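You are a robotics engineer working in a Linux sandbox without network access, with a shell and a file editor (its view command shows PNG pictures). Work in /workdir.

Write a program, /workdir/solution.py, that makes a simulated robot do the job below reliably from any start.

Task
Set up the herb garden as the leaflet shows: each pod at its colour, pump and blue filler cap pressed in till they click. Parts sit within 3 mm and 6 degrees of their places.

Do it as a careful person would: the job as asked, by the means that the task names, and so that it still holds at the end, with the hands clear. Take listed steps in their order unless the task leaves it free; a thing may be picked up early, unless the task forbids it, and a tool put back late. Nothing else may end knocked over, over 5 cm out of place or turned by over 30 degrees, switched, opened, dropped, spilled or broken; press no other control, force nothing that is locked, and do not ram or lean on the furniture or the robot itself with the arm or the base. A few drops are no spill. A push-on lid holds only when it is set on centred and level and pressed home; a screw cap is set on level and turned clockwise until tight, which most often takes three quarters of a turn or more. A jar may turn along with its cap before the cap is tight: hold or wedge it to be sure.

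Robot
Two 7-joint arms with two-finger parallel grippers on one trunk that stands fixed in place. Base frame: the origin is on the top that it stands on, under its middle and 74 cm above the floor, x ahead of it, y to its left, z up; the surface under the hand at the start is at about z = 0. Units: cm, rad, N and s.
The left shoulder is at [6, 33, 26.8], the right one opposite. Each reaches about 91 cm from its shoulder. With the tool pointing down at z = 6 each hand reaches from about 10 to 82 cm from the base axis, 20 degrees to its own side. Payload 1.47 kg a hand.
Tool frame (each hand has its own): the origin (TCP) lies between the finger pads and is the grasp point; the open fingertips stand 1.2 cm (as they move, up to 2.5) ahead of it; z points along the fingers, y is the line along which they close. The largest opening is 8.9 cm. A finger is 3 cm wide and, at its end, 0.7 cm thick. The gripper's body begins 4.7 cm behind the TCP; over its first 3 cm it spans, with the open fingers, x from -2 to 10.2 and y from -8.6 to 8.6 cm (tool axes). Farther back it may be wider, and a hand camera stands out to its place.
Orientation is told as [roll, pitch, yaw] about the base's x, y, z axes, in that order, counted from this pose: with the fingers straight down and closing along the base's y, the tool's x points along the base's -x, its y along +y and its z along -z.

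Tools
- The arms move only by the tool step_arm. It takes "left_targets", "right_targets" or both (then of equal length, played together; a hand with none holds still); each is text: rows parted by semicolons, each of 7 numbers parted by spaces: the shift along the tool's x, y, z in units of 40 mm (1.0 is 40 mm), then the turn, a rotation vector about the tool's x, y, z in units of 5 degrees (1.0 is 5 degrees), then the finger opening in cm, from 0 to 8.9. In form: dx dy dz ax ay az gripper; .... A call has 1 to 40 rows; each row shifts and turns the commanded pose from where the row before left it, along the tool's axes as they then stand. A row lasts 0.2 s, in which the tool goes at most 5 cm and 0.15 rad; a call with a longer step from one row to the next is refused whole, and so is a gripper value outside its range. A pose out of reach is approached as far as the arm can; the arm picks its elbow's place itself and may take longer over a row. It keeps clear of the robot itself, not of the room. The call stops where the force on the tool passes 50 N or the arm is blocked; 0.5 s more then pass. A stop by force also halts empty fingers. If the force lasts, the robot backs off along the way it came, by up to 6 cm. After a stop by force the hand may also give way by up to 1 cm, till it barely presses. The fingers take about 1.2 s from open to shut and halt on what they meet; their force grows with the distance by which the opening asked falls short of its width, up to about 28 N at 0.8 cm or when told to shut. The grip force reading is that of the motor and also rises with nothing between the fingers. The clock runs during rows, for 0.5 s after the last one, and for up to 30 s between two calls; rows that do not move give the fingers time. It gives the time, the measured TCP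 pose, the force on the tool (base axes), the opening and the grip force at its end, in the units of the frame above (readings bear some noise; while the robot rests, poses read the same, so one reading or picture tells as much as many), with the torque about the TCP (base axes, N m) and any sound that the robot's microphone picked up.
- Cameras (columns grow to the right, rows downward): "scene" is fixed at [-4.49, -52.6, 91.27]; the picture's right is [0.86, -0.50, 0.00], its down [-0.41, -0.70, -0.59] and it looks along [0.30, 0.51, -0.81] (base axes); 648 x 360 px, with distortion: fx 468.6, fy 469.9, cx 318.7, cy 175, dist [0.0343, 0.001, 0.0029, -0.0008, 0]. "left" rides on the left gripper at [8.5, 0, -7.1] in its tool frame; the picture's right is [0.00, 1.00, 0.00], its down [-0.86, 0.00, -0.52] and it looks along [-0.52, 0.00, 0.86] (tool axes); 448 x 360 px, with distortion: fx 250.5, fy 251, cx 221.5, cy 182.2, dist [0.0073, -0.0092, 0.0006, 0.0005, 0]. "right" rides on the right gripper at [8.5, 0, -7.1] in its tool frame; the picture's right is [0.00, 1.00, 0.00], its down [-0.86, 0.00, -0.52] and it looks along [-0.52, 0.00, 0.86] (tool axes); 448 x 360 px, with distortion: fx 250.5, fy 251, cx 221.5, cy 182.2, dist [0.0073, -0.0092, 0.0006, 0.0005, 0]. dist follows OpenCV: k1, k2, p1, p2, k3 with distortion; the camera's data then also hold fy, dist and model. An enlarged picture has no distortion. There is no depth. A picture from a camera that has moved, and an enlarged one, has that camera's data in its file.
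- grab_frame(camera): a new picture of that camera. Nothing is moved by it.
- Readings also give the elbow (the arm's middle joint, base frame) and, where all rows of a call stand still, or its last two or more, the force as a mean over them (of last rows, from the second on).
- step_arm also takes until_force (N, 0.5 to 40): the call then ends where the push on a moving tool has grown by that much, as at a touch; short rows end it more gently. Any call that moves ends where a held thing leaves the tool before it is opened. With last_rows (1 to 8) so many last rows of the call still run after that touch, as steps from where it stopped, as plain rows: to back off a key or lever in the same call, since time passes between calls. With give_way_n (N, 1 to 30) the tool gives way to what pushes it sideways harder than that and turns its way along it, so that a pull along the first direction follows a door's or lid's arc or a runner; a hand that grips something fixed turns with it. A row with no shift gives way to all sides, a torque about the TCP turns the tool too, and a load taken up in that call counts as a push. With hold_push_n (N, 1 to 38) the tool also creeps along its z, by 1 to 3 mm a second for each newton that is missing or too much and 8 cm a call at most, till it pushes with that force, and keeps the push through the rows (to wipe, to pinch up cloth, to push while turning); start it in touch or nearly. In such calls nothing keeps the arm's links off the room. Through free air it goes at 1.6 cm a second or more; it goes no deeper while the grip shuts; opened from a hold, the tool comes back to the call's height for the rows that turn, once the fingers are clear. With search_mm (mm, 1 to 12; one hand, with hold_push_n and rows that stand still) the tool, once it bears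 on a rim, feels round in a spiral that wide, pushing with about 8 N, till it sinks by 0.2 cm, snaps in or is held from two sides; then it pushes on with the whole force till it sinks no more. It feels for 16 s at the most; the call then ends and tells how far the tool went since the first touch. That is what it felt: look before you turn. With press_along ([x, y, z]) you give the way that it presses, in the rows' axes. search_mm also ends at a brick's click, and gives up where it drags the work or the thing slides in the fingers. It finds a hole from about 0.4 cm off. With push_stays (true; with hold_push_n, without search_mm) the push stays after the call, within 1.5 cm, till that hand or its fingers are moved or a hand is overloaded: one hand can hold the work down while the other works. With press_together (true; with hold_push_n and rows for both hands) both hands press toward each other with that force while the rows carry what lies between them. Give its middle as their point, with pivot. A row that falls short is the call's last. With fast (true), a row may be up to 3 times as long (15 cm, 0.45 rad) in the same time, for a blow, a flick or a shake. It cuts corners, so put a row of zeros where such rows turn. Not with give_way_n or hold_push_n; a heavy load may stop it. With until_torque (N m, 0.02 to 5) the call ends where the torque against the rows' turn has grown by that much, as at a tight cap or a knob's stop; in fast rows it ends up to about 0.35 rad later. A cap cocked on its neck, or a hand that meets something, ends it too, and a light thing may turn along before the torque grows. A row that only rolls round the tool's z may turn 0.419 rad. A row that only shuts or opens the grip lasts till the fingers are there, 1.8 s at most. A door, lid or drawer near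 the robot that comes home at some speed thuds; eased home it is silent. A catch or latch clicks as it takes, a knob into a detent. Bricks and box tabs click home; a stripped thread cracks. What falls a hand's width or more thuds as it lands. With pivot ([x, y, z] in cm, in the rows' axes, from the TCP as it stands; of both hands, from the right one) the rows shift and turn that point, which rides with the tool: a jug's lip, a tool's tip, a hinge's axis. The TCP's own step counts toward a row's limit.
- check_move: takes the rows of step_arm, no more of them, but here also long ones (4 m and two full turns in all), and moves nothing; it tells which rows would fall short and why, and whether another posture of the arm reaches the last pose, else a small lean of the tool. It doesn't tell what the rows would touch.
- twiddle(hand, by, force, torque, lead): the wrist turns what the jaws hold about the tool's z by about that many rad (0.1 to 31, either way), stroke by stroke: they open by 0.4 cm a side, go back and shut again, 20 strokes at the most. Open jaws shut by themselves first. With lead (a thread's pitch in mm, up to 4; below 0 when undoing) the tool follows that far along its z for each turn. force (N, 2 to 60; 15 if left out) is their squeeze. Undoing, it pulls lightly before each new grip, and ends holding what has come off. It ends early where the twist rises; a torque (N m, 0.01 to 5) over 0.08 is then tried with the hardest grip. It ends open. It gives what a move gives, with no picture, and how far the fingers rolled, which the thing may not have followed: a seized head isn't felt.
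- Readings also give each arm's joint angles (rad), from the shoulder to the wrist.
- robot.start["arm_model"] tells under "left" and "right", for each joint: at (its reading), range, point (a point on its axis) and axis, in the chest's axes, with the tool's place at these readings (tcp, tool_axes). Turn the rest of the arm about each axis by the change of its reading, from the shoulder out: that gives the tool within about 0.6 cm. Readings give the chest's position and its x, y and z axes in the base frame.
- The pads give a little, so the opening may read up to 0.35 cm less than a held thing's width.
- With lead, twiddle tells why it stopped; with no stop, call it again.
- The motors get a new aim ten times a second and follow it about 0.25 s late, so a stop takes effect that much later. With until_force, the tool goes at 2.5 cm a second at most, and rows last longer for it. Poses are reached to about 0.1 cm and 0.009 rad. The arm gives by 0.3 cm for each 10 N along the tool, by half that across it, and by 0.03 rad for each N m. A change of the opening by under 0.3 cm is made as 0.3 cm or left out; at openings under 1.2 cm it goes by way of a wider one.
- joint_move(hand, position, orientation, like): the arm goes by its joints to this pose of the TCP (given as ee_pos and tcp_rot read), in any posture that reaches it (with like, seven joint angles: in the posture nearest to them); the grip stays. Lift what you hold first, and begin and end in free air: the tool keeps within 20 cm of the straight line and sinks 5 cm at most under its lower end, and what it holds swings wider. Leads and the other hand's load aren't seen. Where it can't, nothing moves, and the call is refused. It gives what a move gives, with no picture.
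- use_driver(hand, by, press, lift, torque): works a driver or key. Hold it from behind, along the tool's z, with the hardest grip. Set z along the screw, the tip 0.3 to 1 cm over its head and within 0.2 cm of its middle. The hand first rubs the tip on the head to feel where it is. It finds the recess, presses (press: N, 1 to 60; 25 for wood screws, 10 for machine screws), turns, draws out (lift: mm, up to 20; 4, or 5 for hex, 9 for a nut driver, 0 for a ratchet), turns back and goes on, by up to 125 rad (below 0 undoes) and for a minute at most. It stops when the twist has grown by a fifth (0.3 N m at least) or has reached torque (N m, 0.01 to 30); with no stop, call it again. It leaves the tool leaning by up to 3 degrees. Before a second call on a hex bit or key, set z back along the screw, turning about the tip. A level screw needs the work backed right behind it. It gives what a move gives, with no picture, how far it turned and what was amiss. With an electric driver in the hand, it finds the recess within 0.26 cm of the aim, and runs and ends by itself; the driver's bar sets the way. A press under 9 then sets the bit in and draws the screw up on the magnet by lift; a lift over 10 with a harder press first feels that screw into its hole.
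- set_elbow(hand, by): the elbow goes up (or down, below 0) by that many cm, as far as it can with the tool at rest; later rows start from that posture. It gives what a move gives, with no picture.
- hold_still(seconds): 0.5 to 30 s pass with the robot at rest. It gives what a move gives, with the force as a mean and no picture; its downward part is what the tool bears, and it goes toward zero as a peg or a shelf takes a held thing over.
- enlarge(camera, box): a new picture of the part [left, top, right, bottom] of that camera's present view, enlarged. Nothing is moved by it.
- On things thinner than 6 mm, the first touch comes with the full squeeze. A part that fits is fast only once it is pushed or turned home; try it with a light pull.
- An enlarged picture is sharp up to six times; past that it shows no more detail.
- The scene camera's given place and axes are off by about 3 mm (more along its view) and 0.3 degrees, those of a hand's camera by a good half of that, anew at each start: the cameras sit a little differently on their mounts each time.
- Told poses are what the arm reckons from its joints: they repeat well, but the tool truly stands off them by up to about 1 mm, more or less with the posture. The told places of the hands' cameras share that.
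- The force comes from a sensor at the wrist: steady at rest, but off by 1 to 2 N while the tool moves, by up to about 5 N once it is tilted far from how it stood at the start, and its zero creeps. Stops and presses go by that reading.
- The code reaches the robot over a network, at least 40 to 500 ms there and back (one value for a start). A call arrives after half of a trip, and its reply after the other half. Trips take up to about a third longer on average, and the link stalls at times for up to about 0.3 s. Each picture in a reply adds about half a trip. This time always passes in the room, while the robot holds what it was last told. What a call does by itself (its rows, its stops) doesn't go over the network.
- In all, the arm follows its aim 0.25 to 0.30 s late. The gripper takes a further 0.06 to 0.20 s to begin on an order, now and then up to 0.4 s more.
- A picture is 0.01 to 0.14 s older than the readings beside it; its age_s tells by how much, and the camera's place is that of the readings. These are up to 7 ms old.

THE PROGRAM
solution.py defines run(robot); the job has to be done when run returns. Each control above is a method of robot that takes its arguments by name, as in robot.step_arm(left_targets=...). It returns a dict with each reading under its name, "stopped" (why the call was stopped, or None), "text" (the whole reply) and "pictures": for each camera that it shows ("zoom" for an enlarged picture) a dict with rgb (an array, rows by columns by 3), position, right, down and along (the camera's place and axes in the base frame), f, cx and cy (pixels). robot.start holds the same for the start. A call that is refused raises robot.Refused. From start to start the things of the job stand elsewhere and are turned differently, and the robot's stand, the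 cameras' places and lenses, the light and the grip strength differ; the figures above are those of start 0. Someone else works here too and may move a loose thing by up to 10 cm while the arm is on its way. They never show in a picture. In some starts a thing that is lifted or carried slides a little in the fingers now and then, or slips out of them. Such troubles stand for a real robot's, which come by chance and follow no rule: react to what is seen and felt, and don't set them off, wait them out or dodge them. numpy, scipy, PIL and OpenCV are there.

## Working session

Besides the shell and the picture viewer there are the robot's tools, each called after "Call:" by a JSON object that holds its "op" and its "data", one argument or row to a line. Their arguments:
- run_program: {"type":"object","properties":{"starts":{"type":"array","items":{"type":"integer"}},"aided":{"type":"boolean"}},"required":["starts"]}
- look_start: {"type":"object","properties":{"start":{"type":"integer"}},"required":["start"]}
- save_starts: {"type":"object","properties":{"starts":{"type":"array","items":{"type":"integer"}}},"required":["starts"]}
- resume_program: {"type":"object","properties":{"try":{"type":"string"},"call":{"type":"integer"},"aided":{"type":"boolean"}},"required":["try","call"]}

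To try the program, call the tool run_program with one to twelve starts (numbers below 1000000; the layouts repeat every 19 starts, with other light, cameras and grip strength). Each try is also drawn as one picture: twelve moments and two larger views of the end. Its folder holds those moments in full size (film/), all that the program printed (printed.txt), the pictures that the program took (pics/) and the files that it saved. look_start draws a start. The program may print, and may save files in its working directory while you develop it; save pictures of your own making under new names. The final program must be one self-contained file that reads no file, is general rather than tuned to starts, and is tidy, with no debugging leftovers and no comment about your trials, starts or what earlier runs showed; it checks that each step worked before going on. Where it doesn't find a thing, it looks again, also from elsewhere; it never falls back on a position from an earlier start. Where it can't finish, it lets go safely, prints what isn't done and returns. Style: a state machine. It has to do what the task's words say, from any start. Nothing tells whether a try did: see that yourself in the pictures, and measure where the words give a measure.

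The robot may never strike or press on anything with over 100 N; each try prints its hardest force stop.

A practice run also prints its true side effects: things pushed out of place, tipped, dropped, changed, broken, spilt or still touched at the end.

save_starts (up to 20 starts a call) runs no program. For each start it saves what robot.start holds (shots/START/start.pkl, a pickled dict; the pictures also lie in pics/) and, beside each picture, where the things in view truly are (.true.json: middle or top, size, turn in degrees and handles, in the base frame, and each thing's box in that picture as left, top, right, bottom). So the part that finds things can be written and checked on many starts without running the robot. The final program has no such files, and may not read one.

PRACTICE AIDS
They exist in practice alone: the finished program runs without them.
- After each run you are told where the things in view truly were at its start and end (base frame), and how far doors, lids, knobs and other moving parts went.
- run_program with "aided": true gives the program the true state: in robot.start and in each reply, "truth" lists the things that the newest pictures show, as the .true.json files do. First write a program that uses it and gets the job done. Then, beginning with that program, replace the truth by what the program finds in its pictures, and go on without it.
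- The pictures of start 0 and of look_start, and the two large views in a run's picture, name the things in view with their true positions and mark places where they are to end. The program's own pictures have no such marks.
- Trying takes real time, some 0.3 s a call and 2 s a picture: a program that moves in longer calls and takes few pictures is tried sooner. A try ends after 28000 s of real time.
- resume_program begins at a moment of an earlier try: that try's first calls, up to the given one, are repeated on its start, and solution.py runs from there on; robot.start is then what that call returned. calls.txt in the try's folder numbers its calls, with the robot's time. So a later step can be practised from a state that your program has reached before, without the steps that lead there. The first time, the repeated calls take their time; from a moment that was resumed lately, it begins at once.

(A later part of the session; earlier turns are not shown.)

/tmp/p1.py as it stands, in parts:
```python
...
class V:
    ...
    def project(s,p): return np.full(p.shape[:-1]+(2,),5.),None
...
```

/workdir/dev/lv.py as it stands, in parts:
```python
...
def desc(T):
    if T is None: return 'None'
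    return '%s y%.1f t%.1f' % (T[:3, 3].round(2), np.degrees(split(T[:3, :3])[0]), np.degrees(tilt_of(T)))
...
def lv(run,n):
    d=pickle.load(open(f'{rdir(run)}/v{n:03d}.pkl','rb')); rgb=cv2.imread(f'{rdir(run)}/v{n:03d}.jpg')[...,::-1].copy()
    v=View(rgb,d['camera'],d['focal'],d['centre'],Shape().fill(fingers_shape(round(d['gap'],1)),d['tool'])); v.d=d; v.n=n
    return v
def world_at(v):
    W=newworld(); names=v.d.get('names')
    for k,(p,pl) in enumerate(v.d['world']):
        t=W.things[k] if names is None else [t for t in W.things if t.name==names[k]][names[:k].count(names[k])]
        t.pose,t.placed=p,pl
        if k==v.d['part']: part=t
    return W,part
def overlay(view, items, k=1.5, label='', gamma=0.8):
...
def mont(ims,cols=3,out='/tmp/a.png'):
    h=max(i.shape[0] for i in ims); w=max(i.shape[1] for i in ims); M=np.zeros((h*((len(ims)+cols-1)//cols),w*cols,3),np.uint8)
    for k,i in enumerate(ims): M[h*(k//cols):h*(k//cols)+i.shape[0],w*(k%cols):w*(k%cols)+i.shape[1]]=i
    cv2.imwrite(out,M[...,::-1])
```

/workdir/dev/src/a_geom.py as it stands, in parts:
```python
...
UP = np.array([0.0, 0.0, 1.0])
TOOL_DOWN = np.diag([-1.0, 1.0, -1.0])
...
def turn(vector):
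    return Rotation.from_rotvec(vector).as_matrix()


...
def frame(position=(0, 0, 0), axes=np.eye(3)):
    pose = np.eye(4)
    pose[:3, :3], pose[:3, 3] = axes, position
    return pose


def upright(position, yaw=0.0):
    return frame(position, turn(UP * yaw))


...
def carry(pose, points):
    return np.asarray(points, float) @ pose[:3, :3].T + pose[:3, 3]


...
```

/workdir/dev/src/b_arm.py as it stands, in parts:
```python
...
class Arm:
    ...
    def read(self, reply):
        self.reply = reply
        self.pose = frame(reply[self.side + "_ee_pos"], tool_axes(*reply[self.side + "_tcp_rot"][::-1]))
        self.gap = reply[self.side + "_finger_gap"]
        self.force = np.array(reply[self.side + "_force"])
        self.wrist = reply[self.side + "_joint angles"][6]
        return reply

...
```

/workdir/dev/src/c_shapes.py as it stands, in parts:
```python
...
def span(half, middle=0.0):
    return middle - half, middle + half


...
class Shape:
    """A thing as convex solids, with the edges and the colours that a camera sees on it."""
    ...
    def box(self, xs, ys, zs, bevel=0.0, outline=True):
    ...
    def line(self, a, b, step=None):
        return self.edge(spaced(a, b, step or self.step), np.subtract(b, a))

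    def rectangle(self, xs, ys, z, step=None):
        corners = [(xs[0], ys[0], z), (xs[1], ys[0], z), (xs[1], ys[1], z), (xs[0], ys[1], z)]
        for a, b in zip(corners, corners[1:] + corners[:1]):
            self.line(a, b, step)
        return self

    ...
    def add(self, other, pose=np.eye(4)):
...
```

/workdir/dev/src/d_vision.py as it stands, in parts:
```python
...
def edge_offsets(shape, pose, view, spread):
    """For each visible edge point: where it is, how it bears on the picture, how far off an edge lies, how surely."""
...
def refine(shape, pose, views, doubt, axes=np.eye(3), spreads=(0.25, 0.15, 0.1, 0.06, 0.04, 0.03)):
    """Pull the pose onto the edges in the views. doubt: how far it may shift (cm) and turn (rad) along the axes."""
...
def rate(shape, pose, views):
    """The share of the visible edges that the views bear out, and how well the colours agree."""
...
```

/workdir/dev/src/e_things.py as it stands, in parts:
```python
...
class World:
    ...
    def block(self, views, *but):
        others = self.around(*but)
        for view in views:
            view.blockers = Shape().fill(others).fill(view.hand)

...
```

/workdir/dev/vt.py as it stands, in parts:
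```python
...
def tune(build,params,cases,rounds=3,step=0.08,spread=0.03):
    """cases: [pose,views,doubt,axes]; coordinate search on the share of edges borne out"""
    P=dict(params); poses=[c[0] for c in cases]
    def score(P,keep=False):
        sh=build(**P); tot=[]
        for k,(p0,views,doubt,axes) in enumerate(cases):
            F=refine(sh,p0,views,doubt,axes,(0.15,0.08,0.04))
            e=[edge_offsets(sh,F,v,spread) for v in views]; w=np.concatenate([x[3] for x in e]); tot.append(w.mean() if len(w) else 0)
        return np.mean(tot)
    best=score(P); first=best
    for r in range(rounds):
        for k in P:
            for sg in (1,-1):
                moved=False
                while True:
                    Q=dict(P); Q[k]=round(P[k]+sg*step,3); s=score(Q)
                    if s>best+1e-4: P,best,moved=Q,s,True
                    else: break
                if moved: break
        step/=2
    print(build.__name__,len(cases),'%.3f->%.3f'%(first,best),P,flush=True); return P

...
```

View /tmp/a.png

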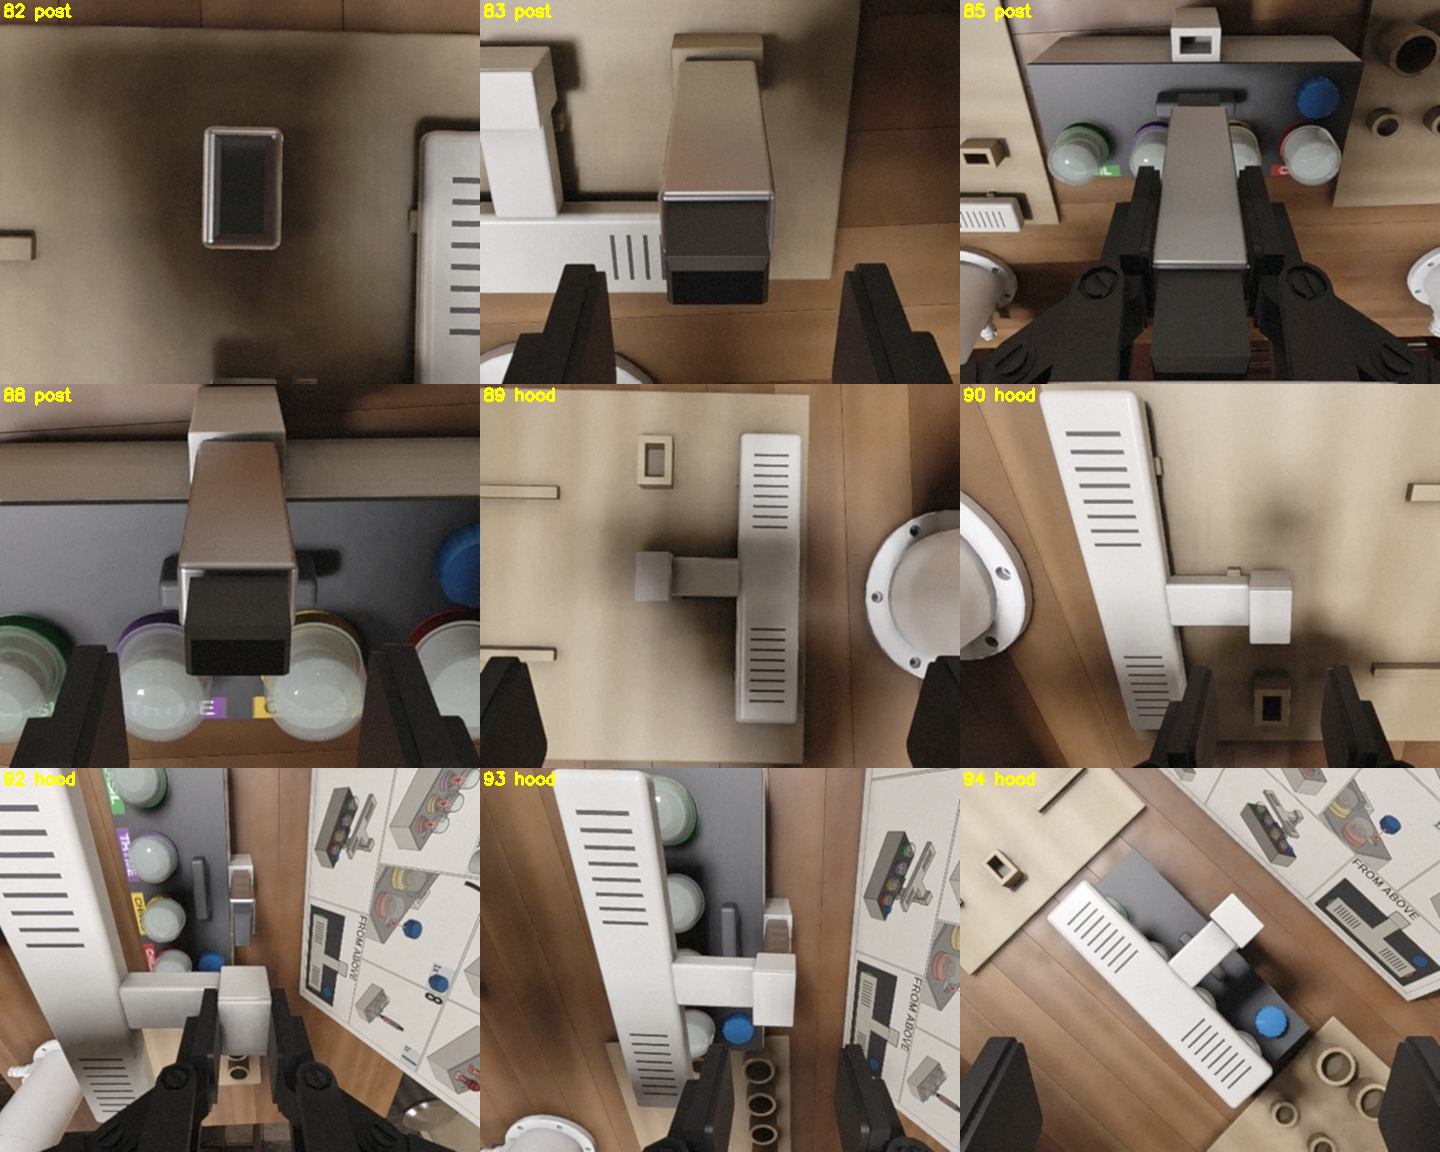

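```bash
cd /workdir/dev; cat >> lv.py <<'E'
def tune(build,params,cases,rounds=3,step=0.08,spread=0.03):
    P=dict(params)
    def score(P):
        sh=build(**P); tot=[]
        for p0,views,doubt,axes in cases:
            F=refine(sh,p0,views,doubt,axes,(0.25,0.15,0.08,0.04))
            w=np.concatenate([edge_offsets(sh,F,v,spread)[3] for v in views]); tot.append(w.mean() if len(w) else 0)
        return np.mean(tot)
    best=score(P); first=best
    for r in range(rounds):
        for k in P:
            for sg in (1,-1):
                moved=False
                while True:
                    Q=dict(P); Q[k]=round(P[k]+sg*step,3); s=score(Q)
                    if s>best+1e-4: P,best,moved=Q,s,True
                    else: break
                if moved: break
        step/=2
    print(build.__name__,len(cases),'%.3f->%.3f'%(first,best),P,flush=True); return P
def crop(v,items,point,half,size=480,label=''):
    u,d=v.project(np.array(point,float)); h=half*v.focal/d; k=size/(2*h); im=overlay(v,items,k,'')
    im=cv2.copyMakeBorder(im,size,size,size,size,0); c=((u+.5)*k).astype(int)+size; c=np.clip(c,size//2,np.array(im.shape[1::-1])-size//2)
    im=im[c[1]-size//2:c[1]+size//2,c[0]-size//2:c[0]+size//2].copy(); cv2.putText(im,label,(3,16),0,0.55,(255,255,0),2); return im
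E
cat > /tmp/t3.py <<'E'
exec(open('/workdir/dev/lv.py').read())
R='014_start4'; V={n:lv(R,n) for n in (82,83,85,87,88,89,90,92,93,94,95)}
def post(L=14.4,T=2.4,bx=1.4,by=.9,tx=1.1,ty=.6,cx=.9,cy=.4,ch=.45,bev=.1):
    sh=L-T; s=Shape(0.25).box(span(bx),span(by),(T,sh),bevel=bev)
    for a,b,c in((T,ch,0),(sh,L-ch,L)):
        s.box(span(tx),span(ty),sorted((a,b))).box(span(cx),span(cy),sorted((b,c)),outline=False).rectangle(span(cx),span(cy),c).rectangle(span(tx),span(ty),b)
    return s.rectangle(span(bx-bev/2),span(by-bev/2),sh)
P0=upright((27.4,23.5,.8),np.radians(-91)); P1=upright((39.6,1.5,4.8),np.radians(-91))
for n in (82,83,88): W,p=world_at(V[n]); W.block([V[n]],p)
cases=[(P0,[V[82]],(.2,.2,.01,.01,.01,.02),np.eye(3)),(P0,[V[83]],(.2,.2,.01,.01,.01,.02),np.eye(3)),(P1,[V[88]],(.2,.2,.01,.02,.02,.02),np.eye(3))]
for n in (85,):
    v=V[n]; T=v.d['tool']; H=frame(carry(T,[0,0,11.4]),T[:3,:3]@TOOL_DOWN@turn(UP*np.pi/2)); print(desc(H),desc(world_at(v)[1].pose)); cases.append((H,[v],(.1,.03,.05,.01,.02,.01),T[:3,:3]))
P=tune(post,dict(L=14.4,T=2.4,bx=1.4,by=.9,tx=1.1,ty=.6,cx=.9,cy=.4,ch=.45,bev=.1),cases); sh=post(**P); ims=[]
for p0,vs,d,a in cases:
    F=refine(sh,p0,vs,d,a); print(desc(F),rate(sh,F,vs)[0]); ims.append(crop(vs[0],[(sh,F)],carry(F,[0,0,11]),3.2))
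ims.append(crop(vs[0],[(sh,F)],carry(F,[0,0,2]),3))
def hood(bx=1.6,by=1.1,bh=2.9,sx=1.3,sh=1.6,ly=-7.8,lh=1.5,lw=2,ll=10,bev=.35,b0=0):
    s=Shape(0.4).box(span(ll),span(lw,ly),(0,lh),bevel=bev).box(span(sx),(ly+1.9,-by+.1),(0,sh),bevel=.15).box(span(bx),span(by),(b0,bh),bevel=.1)
    for x in np.multiply.outer((-1, 1), np.add.outer(3.5 + 0.7 * np.arange(8), (-0.1, 0.1))).ravel(): s.line((x,ly-1.2,lh),(x,ly+1.2,lh),1.2)
    return s.rectangle(span(bx-.05),span(by-.05),bh,.3)
H0=upright((22.9,31.6,1.5),np.radians(-91))@frame([0,4.3,0]); c2=[(H0,[V[89]],(.2,.2,.01,.005,.005,.02),np.eye(3)),(H0,[V[90]],(.2,.2,.01,.005,.005,.02),np.eye(3))]
for n in (92,93,94,95): c2.append((world_at(V[n])[1].pose,[V[n]],(.3,.3,.3,.05,.05,.05),np.eye(3)))
P=tune(hood,dict(bx=1.6,by=1.1,bh=2.9,sx=1.3,sh=1.6,ly=-7.8,lh=1.5,lw=2,ll=10,bev=.35,b0=0),c2); sh=hood(**P)
for p0,vs,d,a in c2:
    F=refine(sh,p0,vs,d,a); print(desc(F),rate(sh,F,vs)[0]); ims.append(crop(vs[0],[(sh,F)],carry(F,[0,-3.5,1.5]),7))
mont(ims[:9],3)
E
python /tmp/t3.py
```

```text
[38.31  1.51 12.71] y-91.2 t0.5 [38.19  1.47 12.98] y-91.2 t0.3
post 4 0.508->0.616 {'L': 14.44, 'T': 2.56, 'bx': 1.4, 'by': 0.9, 'tx': 1.1, 'ty': 0.58, 'cx': 1.06, 'cy': 0.44, 'ch': 0.37, 'bev': 0.28}
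[27.34 23.52  0.8 ] y-91.0 t0.4 0.7897810746313556
[27.5  23.59  0.8 ] y-91.1 t0.3 0.7564022691478299
[39.74  1.57  4.8 ] y-91.2 t0.3 0.8216812821524078
[38.42  1.43 12.79] y-91.1 t2.6 0.5657628401026765
hood 6 0.631->0.753 {'bx': 1.64, 'by': 1.14, 'bh': 2.9, 'sx': 1.3, 'sh': 1.48, 'ly': -7.76, 'lh': 1.5, 'lw': 2.08, 'll': 10, 'bev': 0.35, 'b0': 0.02}
[27.33 31.41  1.5 ] y-91.2 t0.1 0.804147743134817
[27.31 31.57  1.5 ] y-91.2 t0.0 0.8255384181468054
[39.56  0.01 23.16] y-92.5 t0.6 0.8022097569671238
[39.3   1.87 16.93] y-90.6 t3.3 0.7441243277388417
[39.28  1.9  16.64] y-90.8 t1.4 0.809222292054175
[39.25  1.79 16.76] y-90.6 t2.9 0.7713619194043198
```

View /tmp/a.png

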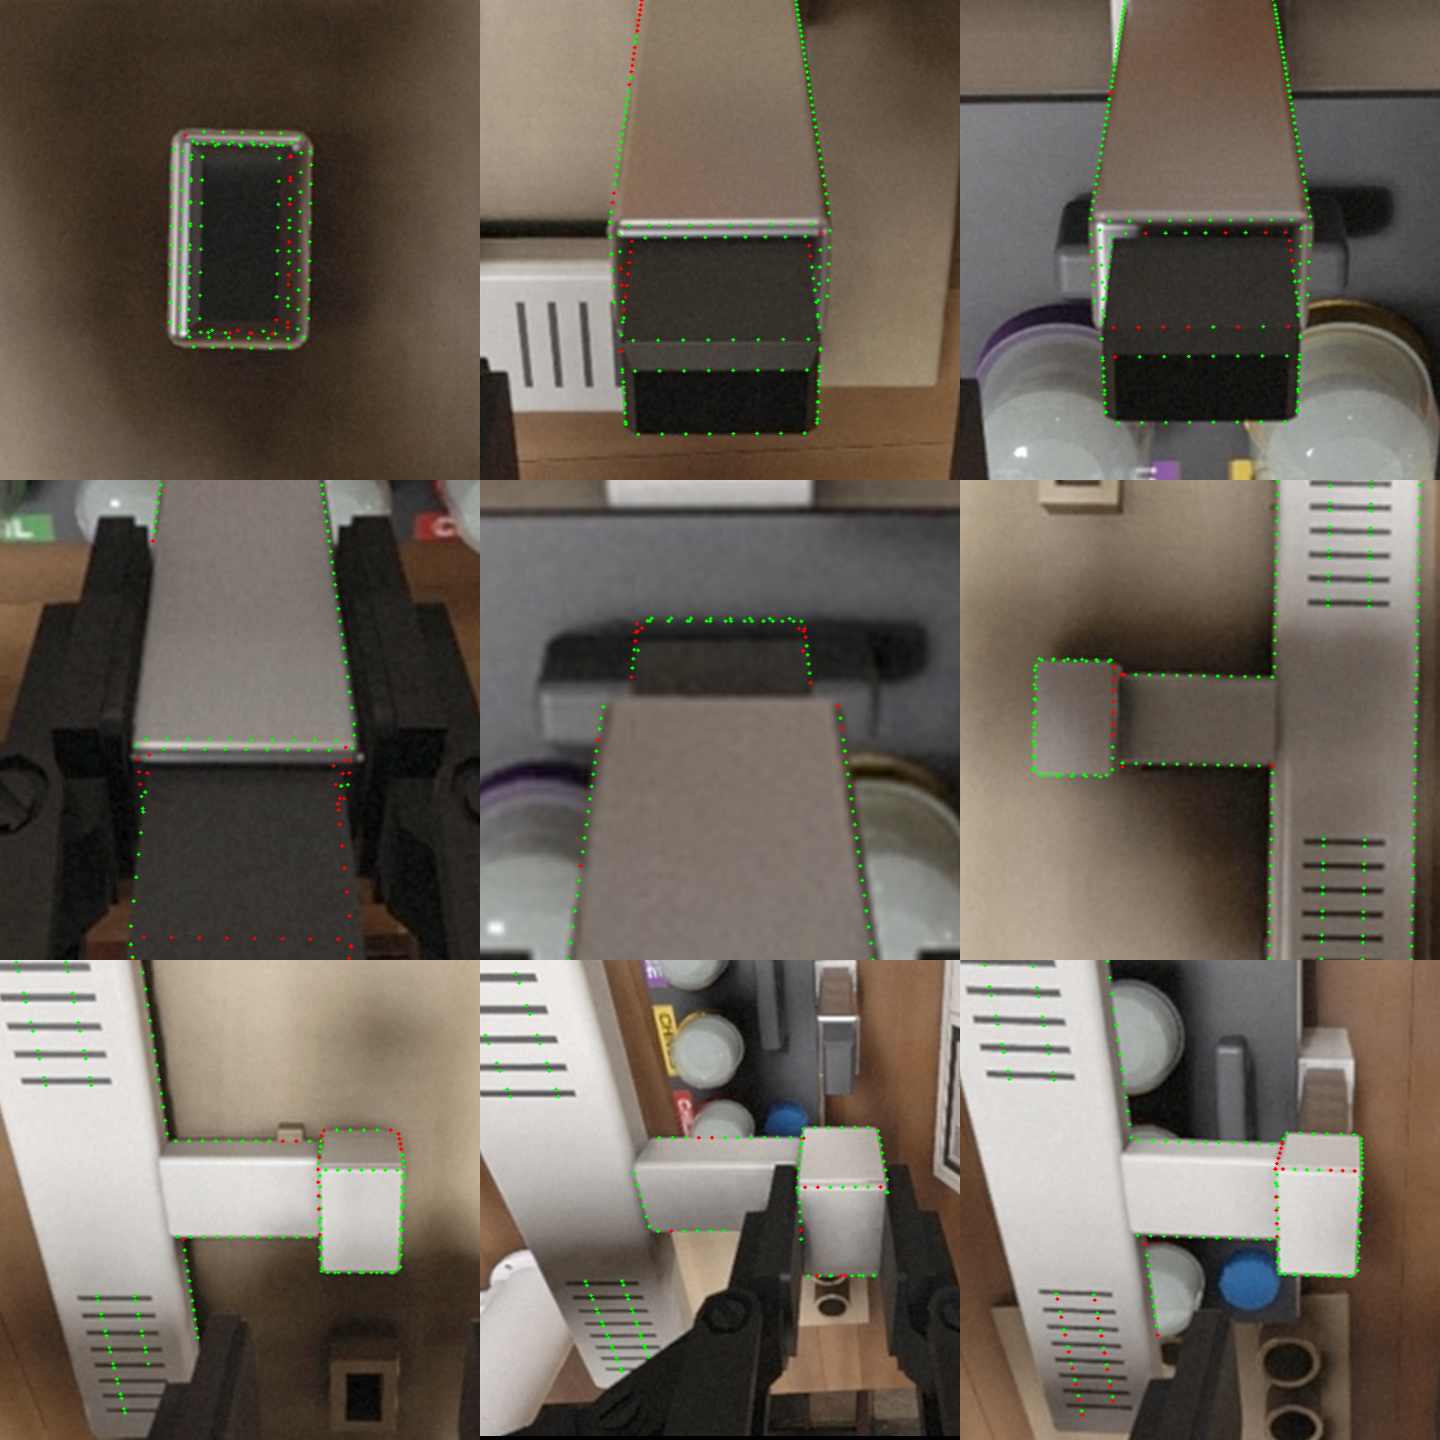

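```bash
cd /workdir/dev; cat > /tmp/t4.py <<'E'
exec(open('/workdir/dev/lv.py').read())
R='014_start4'; V={n:lv(R,n) for n in (82,83,85,87,88,92,97)}
def post(L=14.4,T=2.4,bx=1.4,by=.9,tx=1.1,ty=.6,cx=.9,cy=.4,ch=.45,bev=.1,e=.05):
    sh=L-T; s=Shape(0.25).box(span(bx),span(by),(T,sh),bevel=bev)
    for a,b,c in((T,ch,0),(sh,L-ch,L)):
        s.box(span(tx),span(ty),sorted((a,b))).box(span(cx),span(cy),sorted((b,c)),outline=False).rectangle(span(cx),span(cy),c).rectangle(span(tx),span(ty),b).rectangle(span(bx-e),span(by-e),a+(e if a<5 else -e))
    return s
P0=upright((27.4,23.5,.8),np.radians(-91)); P1=upright((39.6,1.5,4.8),np.radians(-91))
for n in (82,83,88): W,p=world_at(V[n]); W.block([V[n]],p)
cases=[(P0,[V[82]],(.2,.2,.01,.01,.01,.02),np.eye(3)),(P0,[V[83]],(.2,.2,.01,.01,.01,.02),np.eye(3)),(P1,[V[88]],(.2,.2,.01,.02,.02,.02),np.eye(3))]
for n in (85,87):
    v=V[n]; T=v.d['tool']; H=frame(carry(T,[0,0,10.85]),T[:3,:3]@TOOL_DOWN@turn(UP*np.pi/2)); cases.append((H,[v],(.1,.03,.05,.01,.02,.01),T[:3,:3]))
for n in (92,97): 
    W,p=world_at(V[n]); W.block([V[n]],W.post); cases.append((P1,[V[n]],(.2,.2,.01,.02,.02,.02),np.eye(3)))
P=tune(post,dict(T=2.5,bx=1.4,by=.9,tx=1.07,ty=.58,cx=.97,cy=.43,ch=.37,bev=.2,e=.05),cases,step=.06); sh=post(**P); ims=[]
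for k,(p0,vs,d,a) in enumerate(cases):
    F=refine(sh,p0,vs,d,a); print(desc(p0),'->',desc(F),rate(sh,F,vs)[0]); ims.append(crop(vs[0],[(sh,F)],carry(F,[0,0,11 if k not in(3,4) else 2]),3.2,400))
mont(ims,4)
E
python /tmp/t4.py
```

```text
post 7 0.530->0.579 {'T': 2.47, 'bx': 1.4, 'by': 0.9, 'tx': 1.115, 'ty': 0.535, 'cx': 1.06, 'cy': 0.49, 'ch': 0.385, 'bev': 0.2, 'e': 0.05}
[27.4 23.5  0.8] y-91.0 t0.0 -> [27.31 23.45  0.8 ] y-91.0 t0.6 0.8223654970346097
[27.4 23.5  0.8] y-91.0 t0.0 -> [27.43 23.59  0.8 ] y-91.1 t0.3 0.7117871925316827
[39.6  1.5  4.8] y-91.0 t0.0 -> [39.69  1.58  4.8 ] y-91.3 t0.2 0.7941391477072973
[38.3   1.51 13.26] y-91.2 t0.5 -> [38.34  1.43 13.26] y-91.2 t0.8 0.6022374633356408
[36.82  1.71 13.62] y-91.6 t8.0 -> [36.42  1.72 13.69] y-91.6 t10.3 0.6603407509809457
[39.6  1.5  4.8] y-91.0 t0.0 -> [39.89  1.64  4.8 ] y-90.5 t0.9 0.5479563201796572
[39.6  1.5  4.8] y-91.0 t0.0 -> [39.9   1.16  4.8 ] y-89.9 t1.6 0.5587612256369889
```

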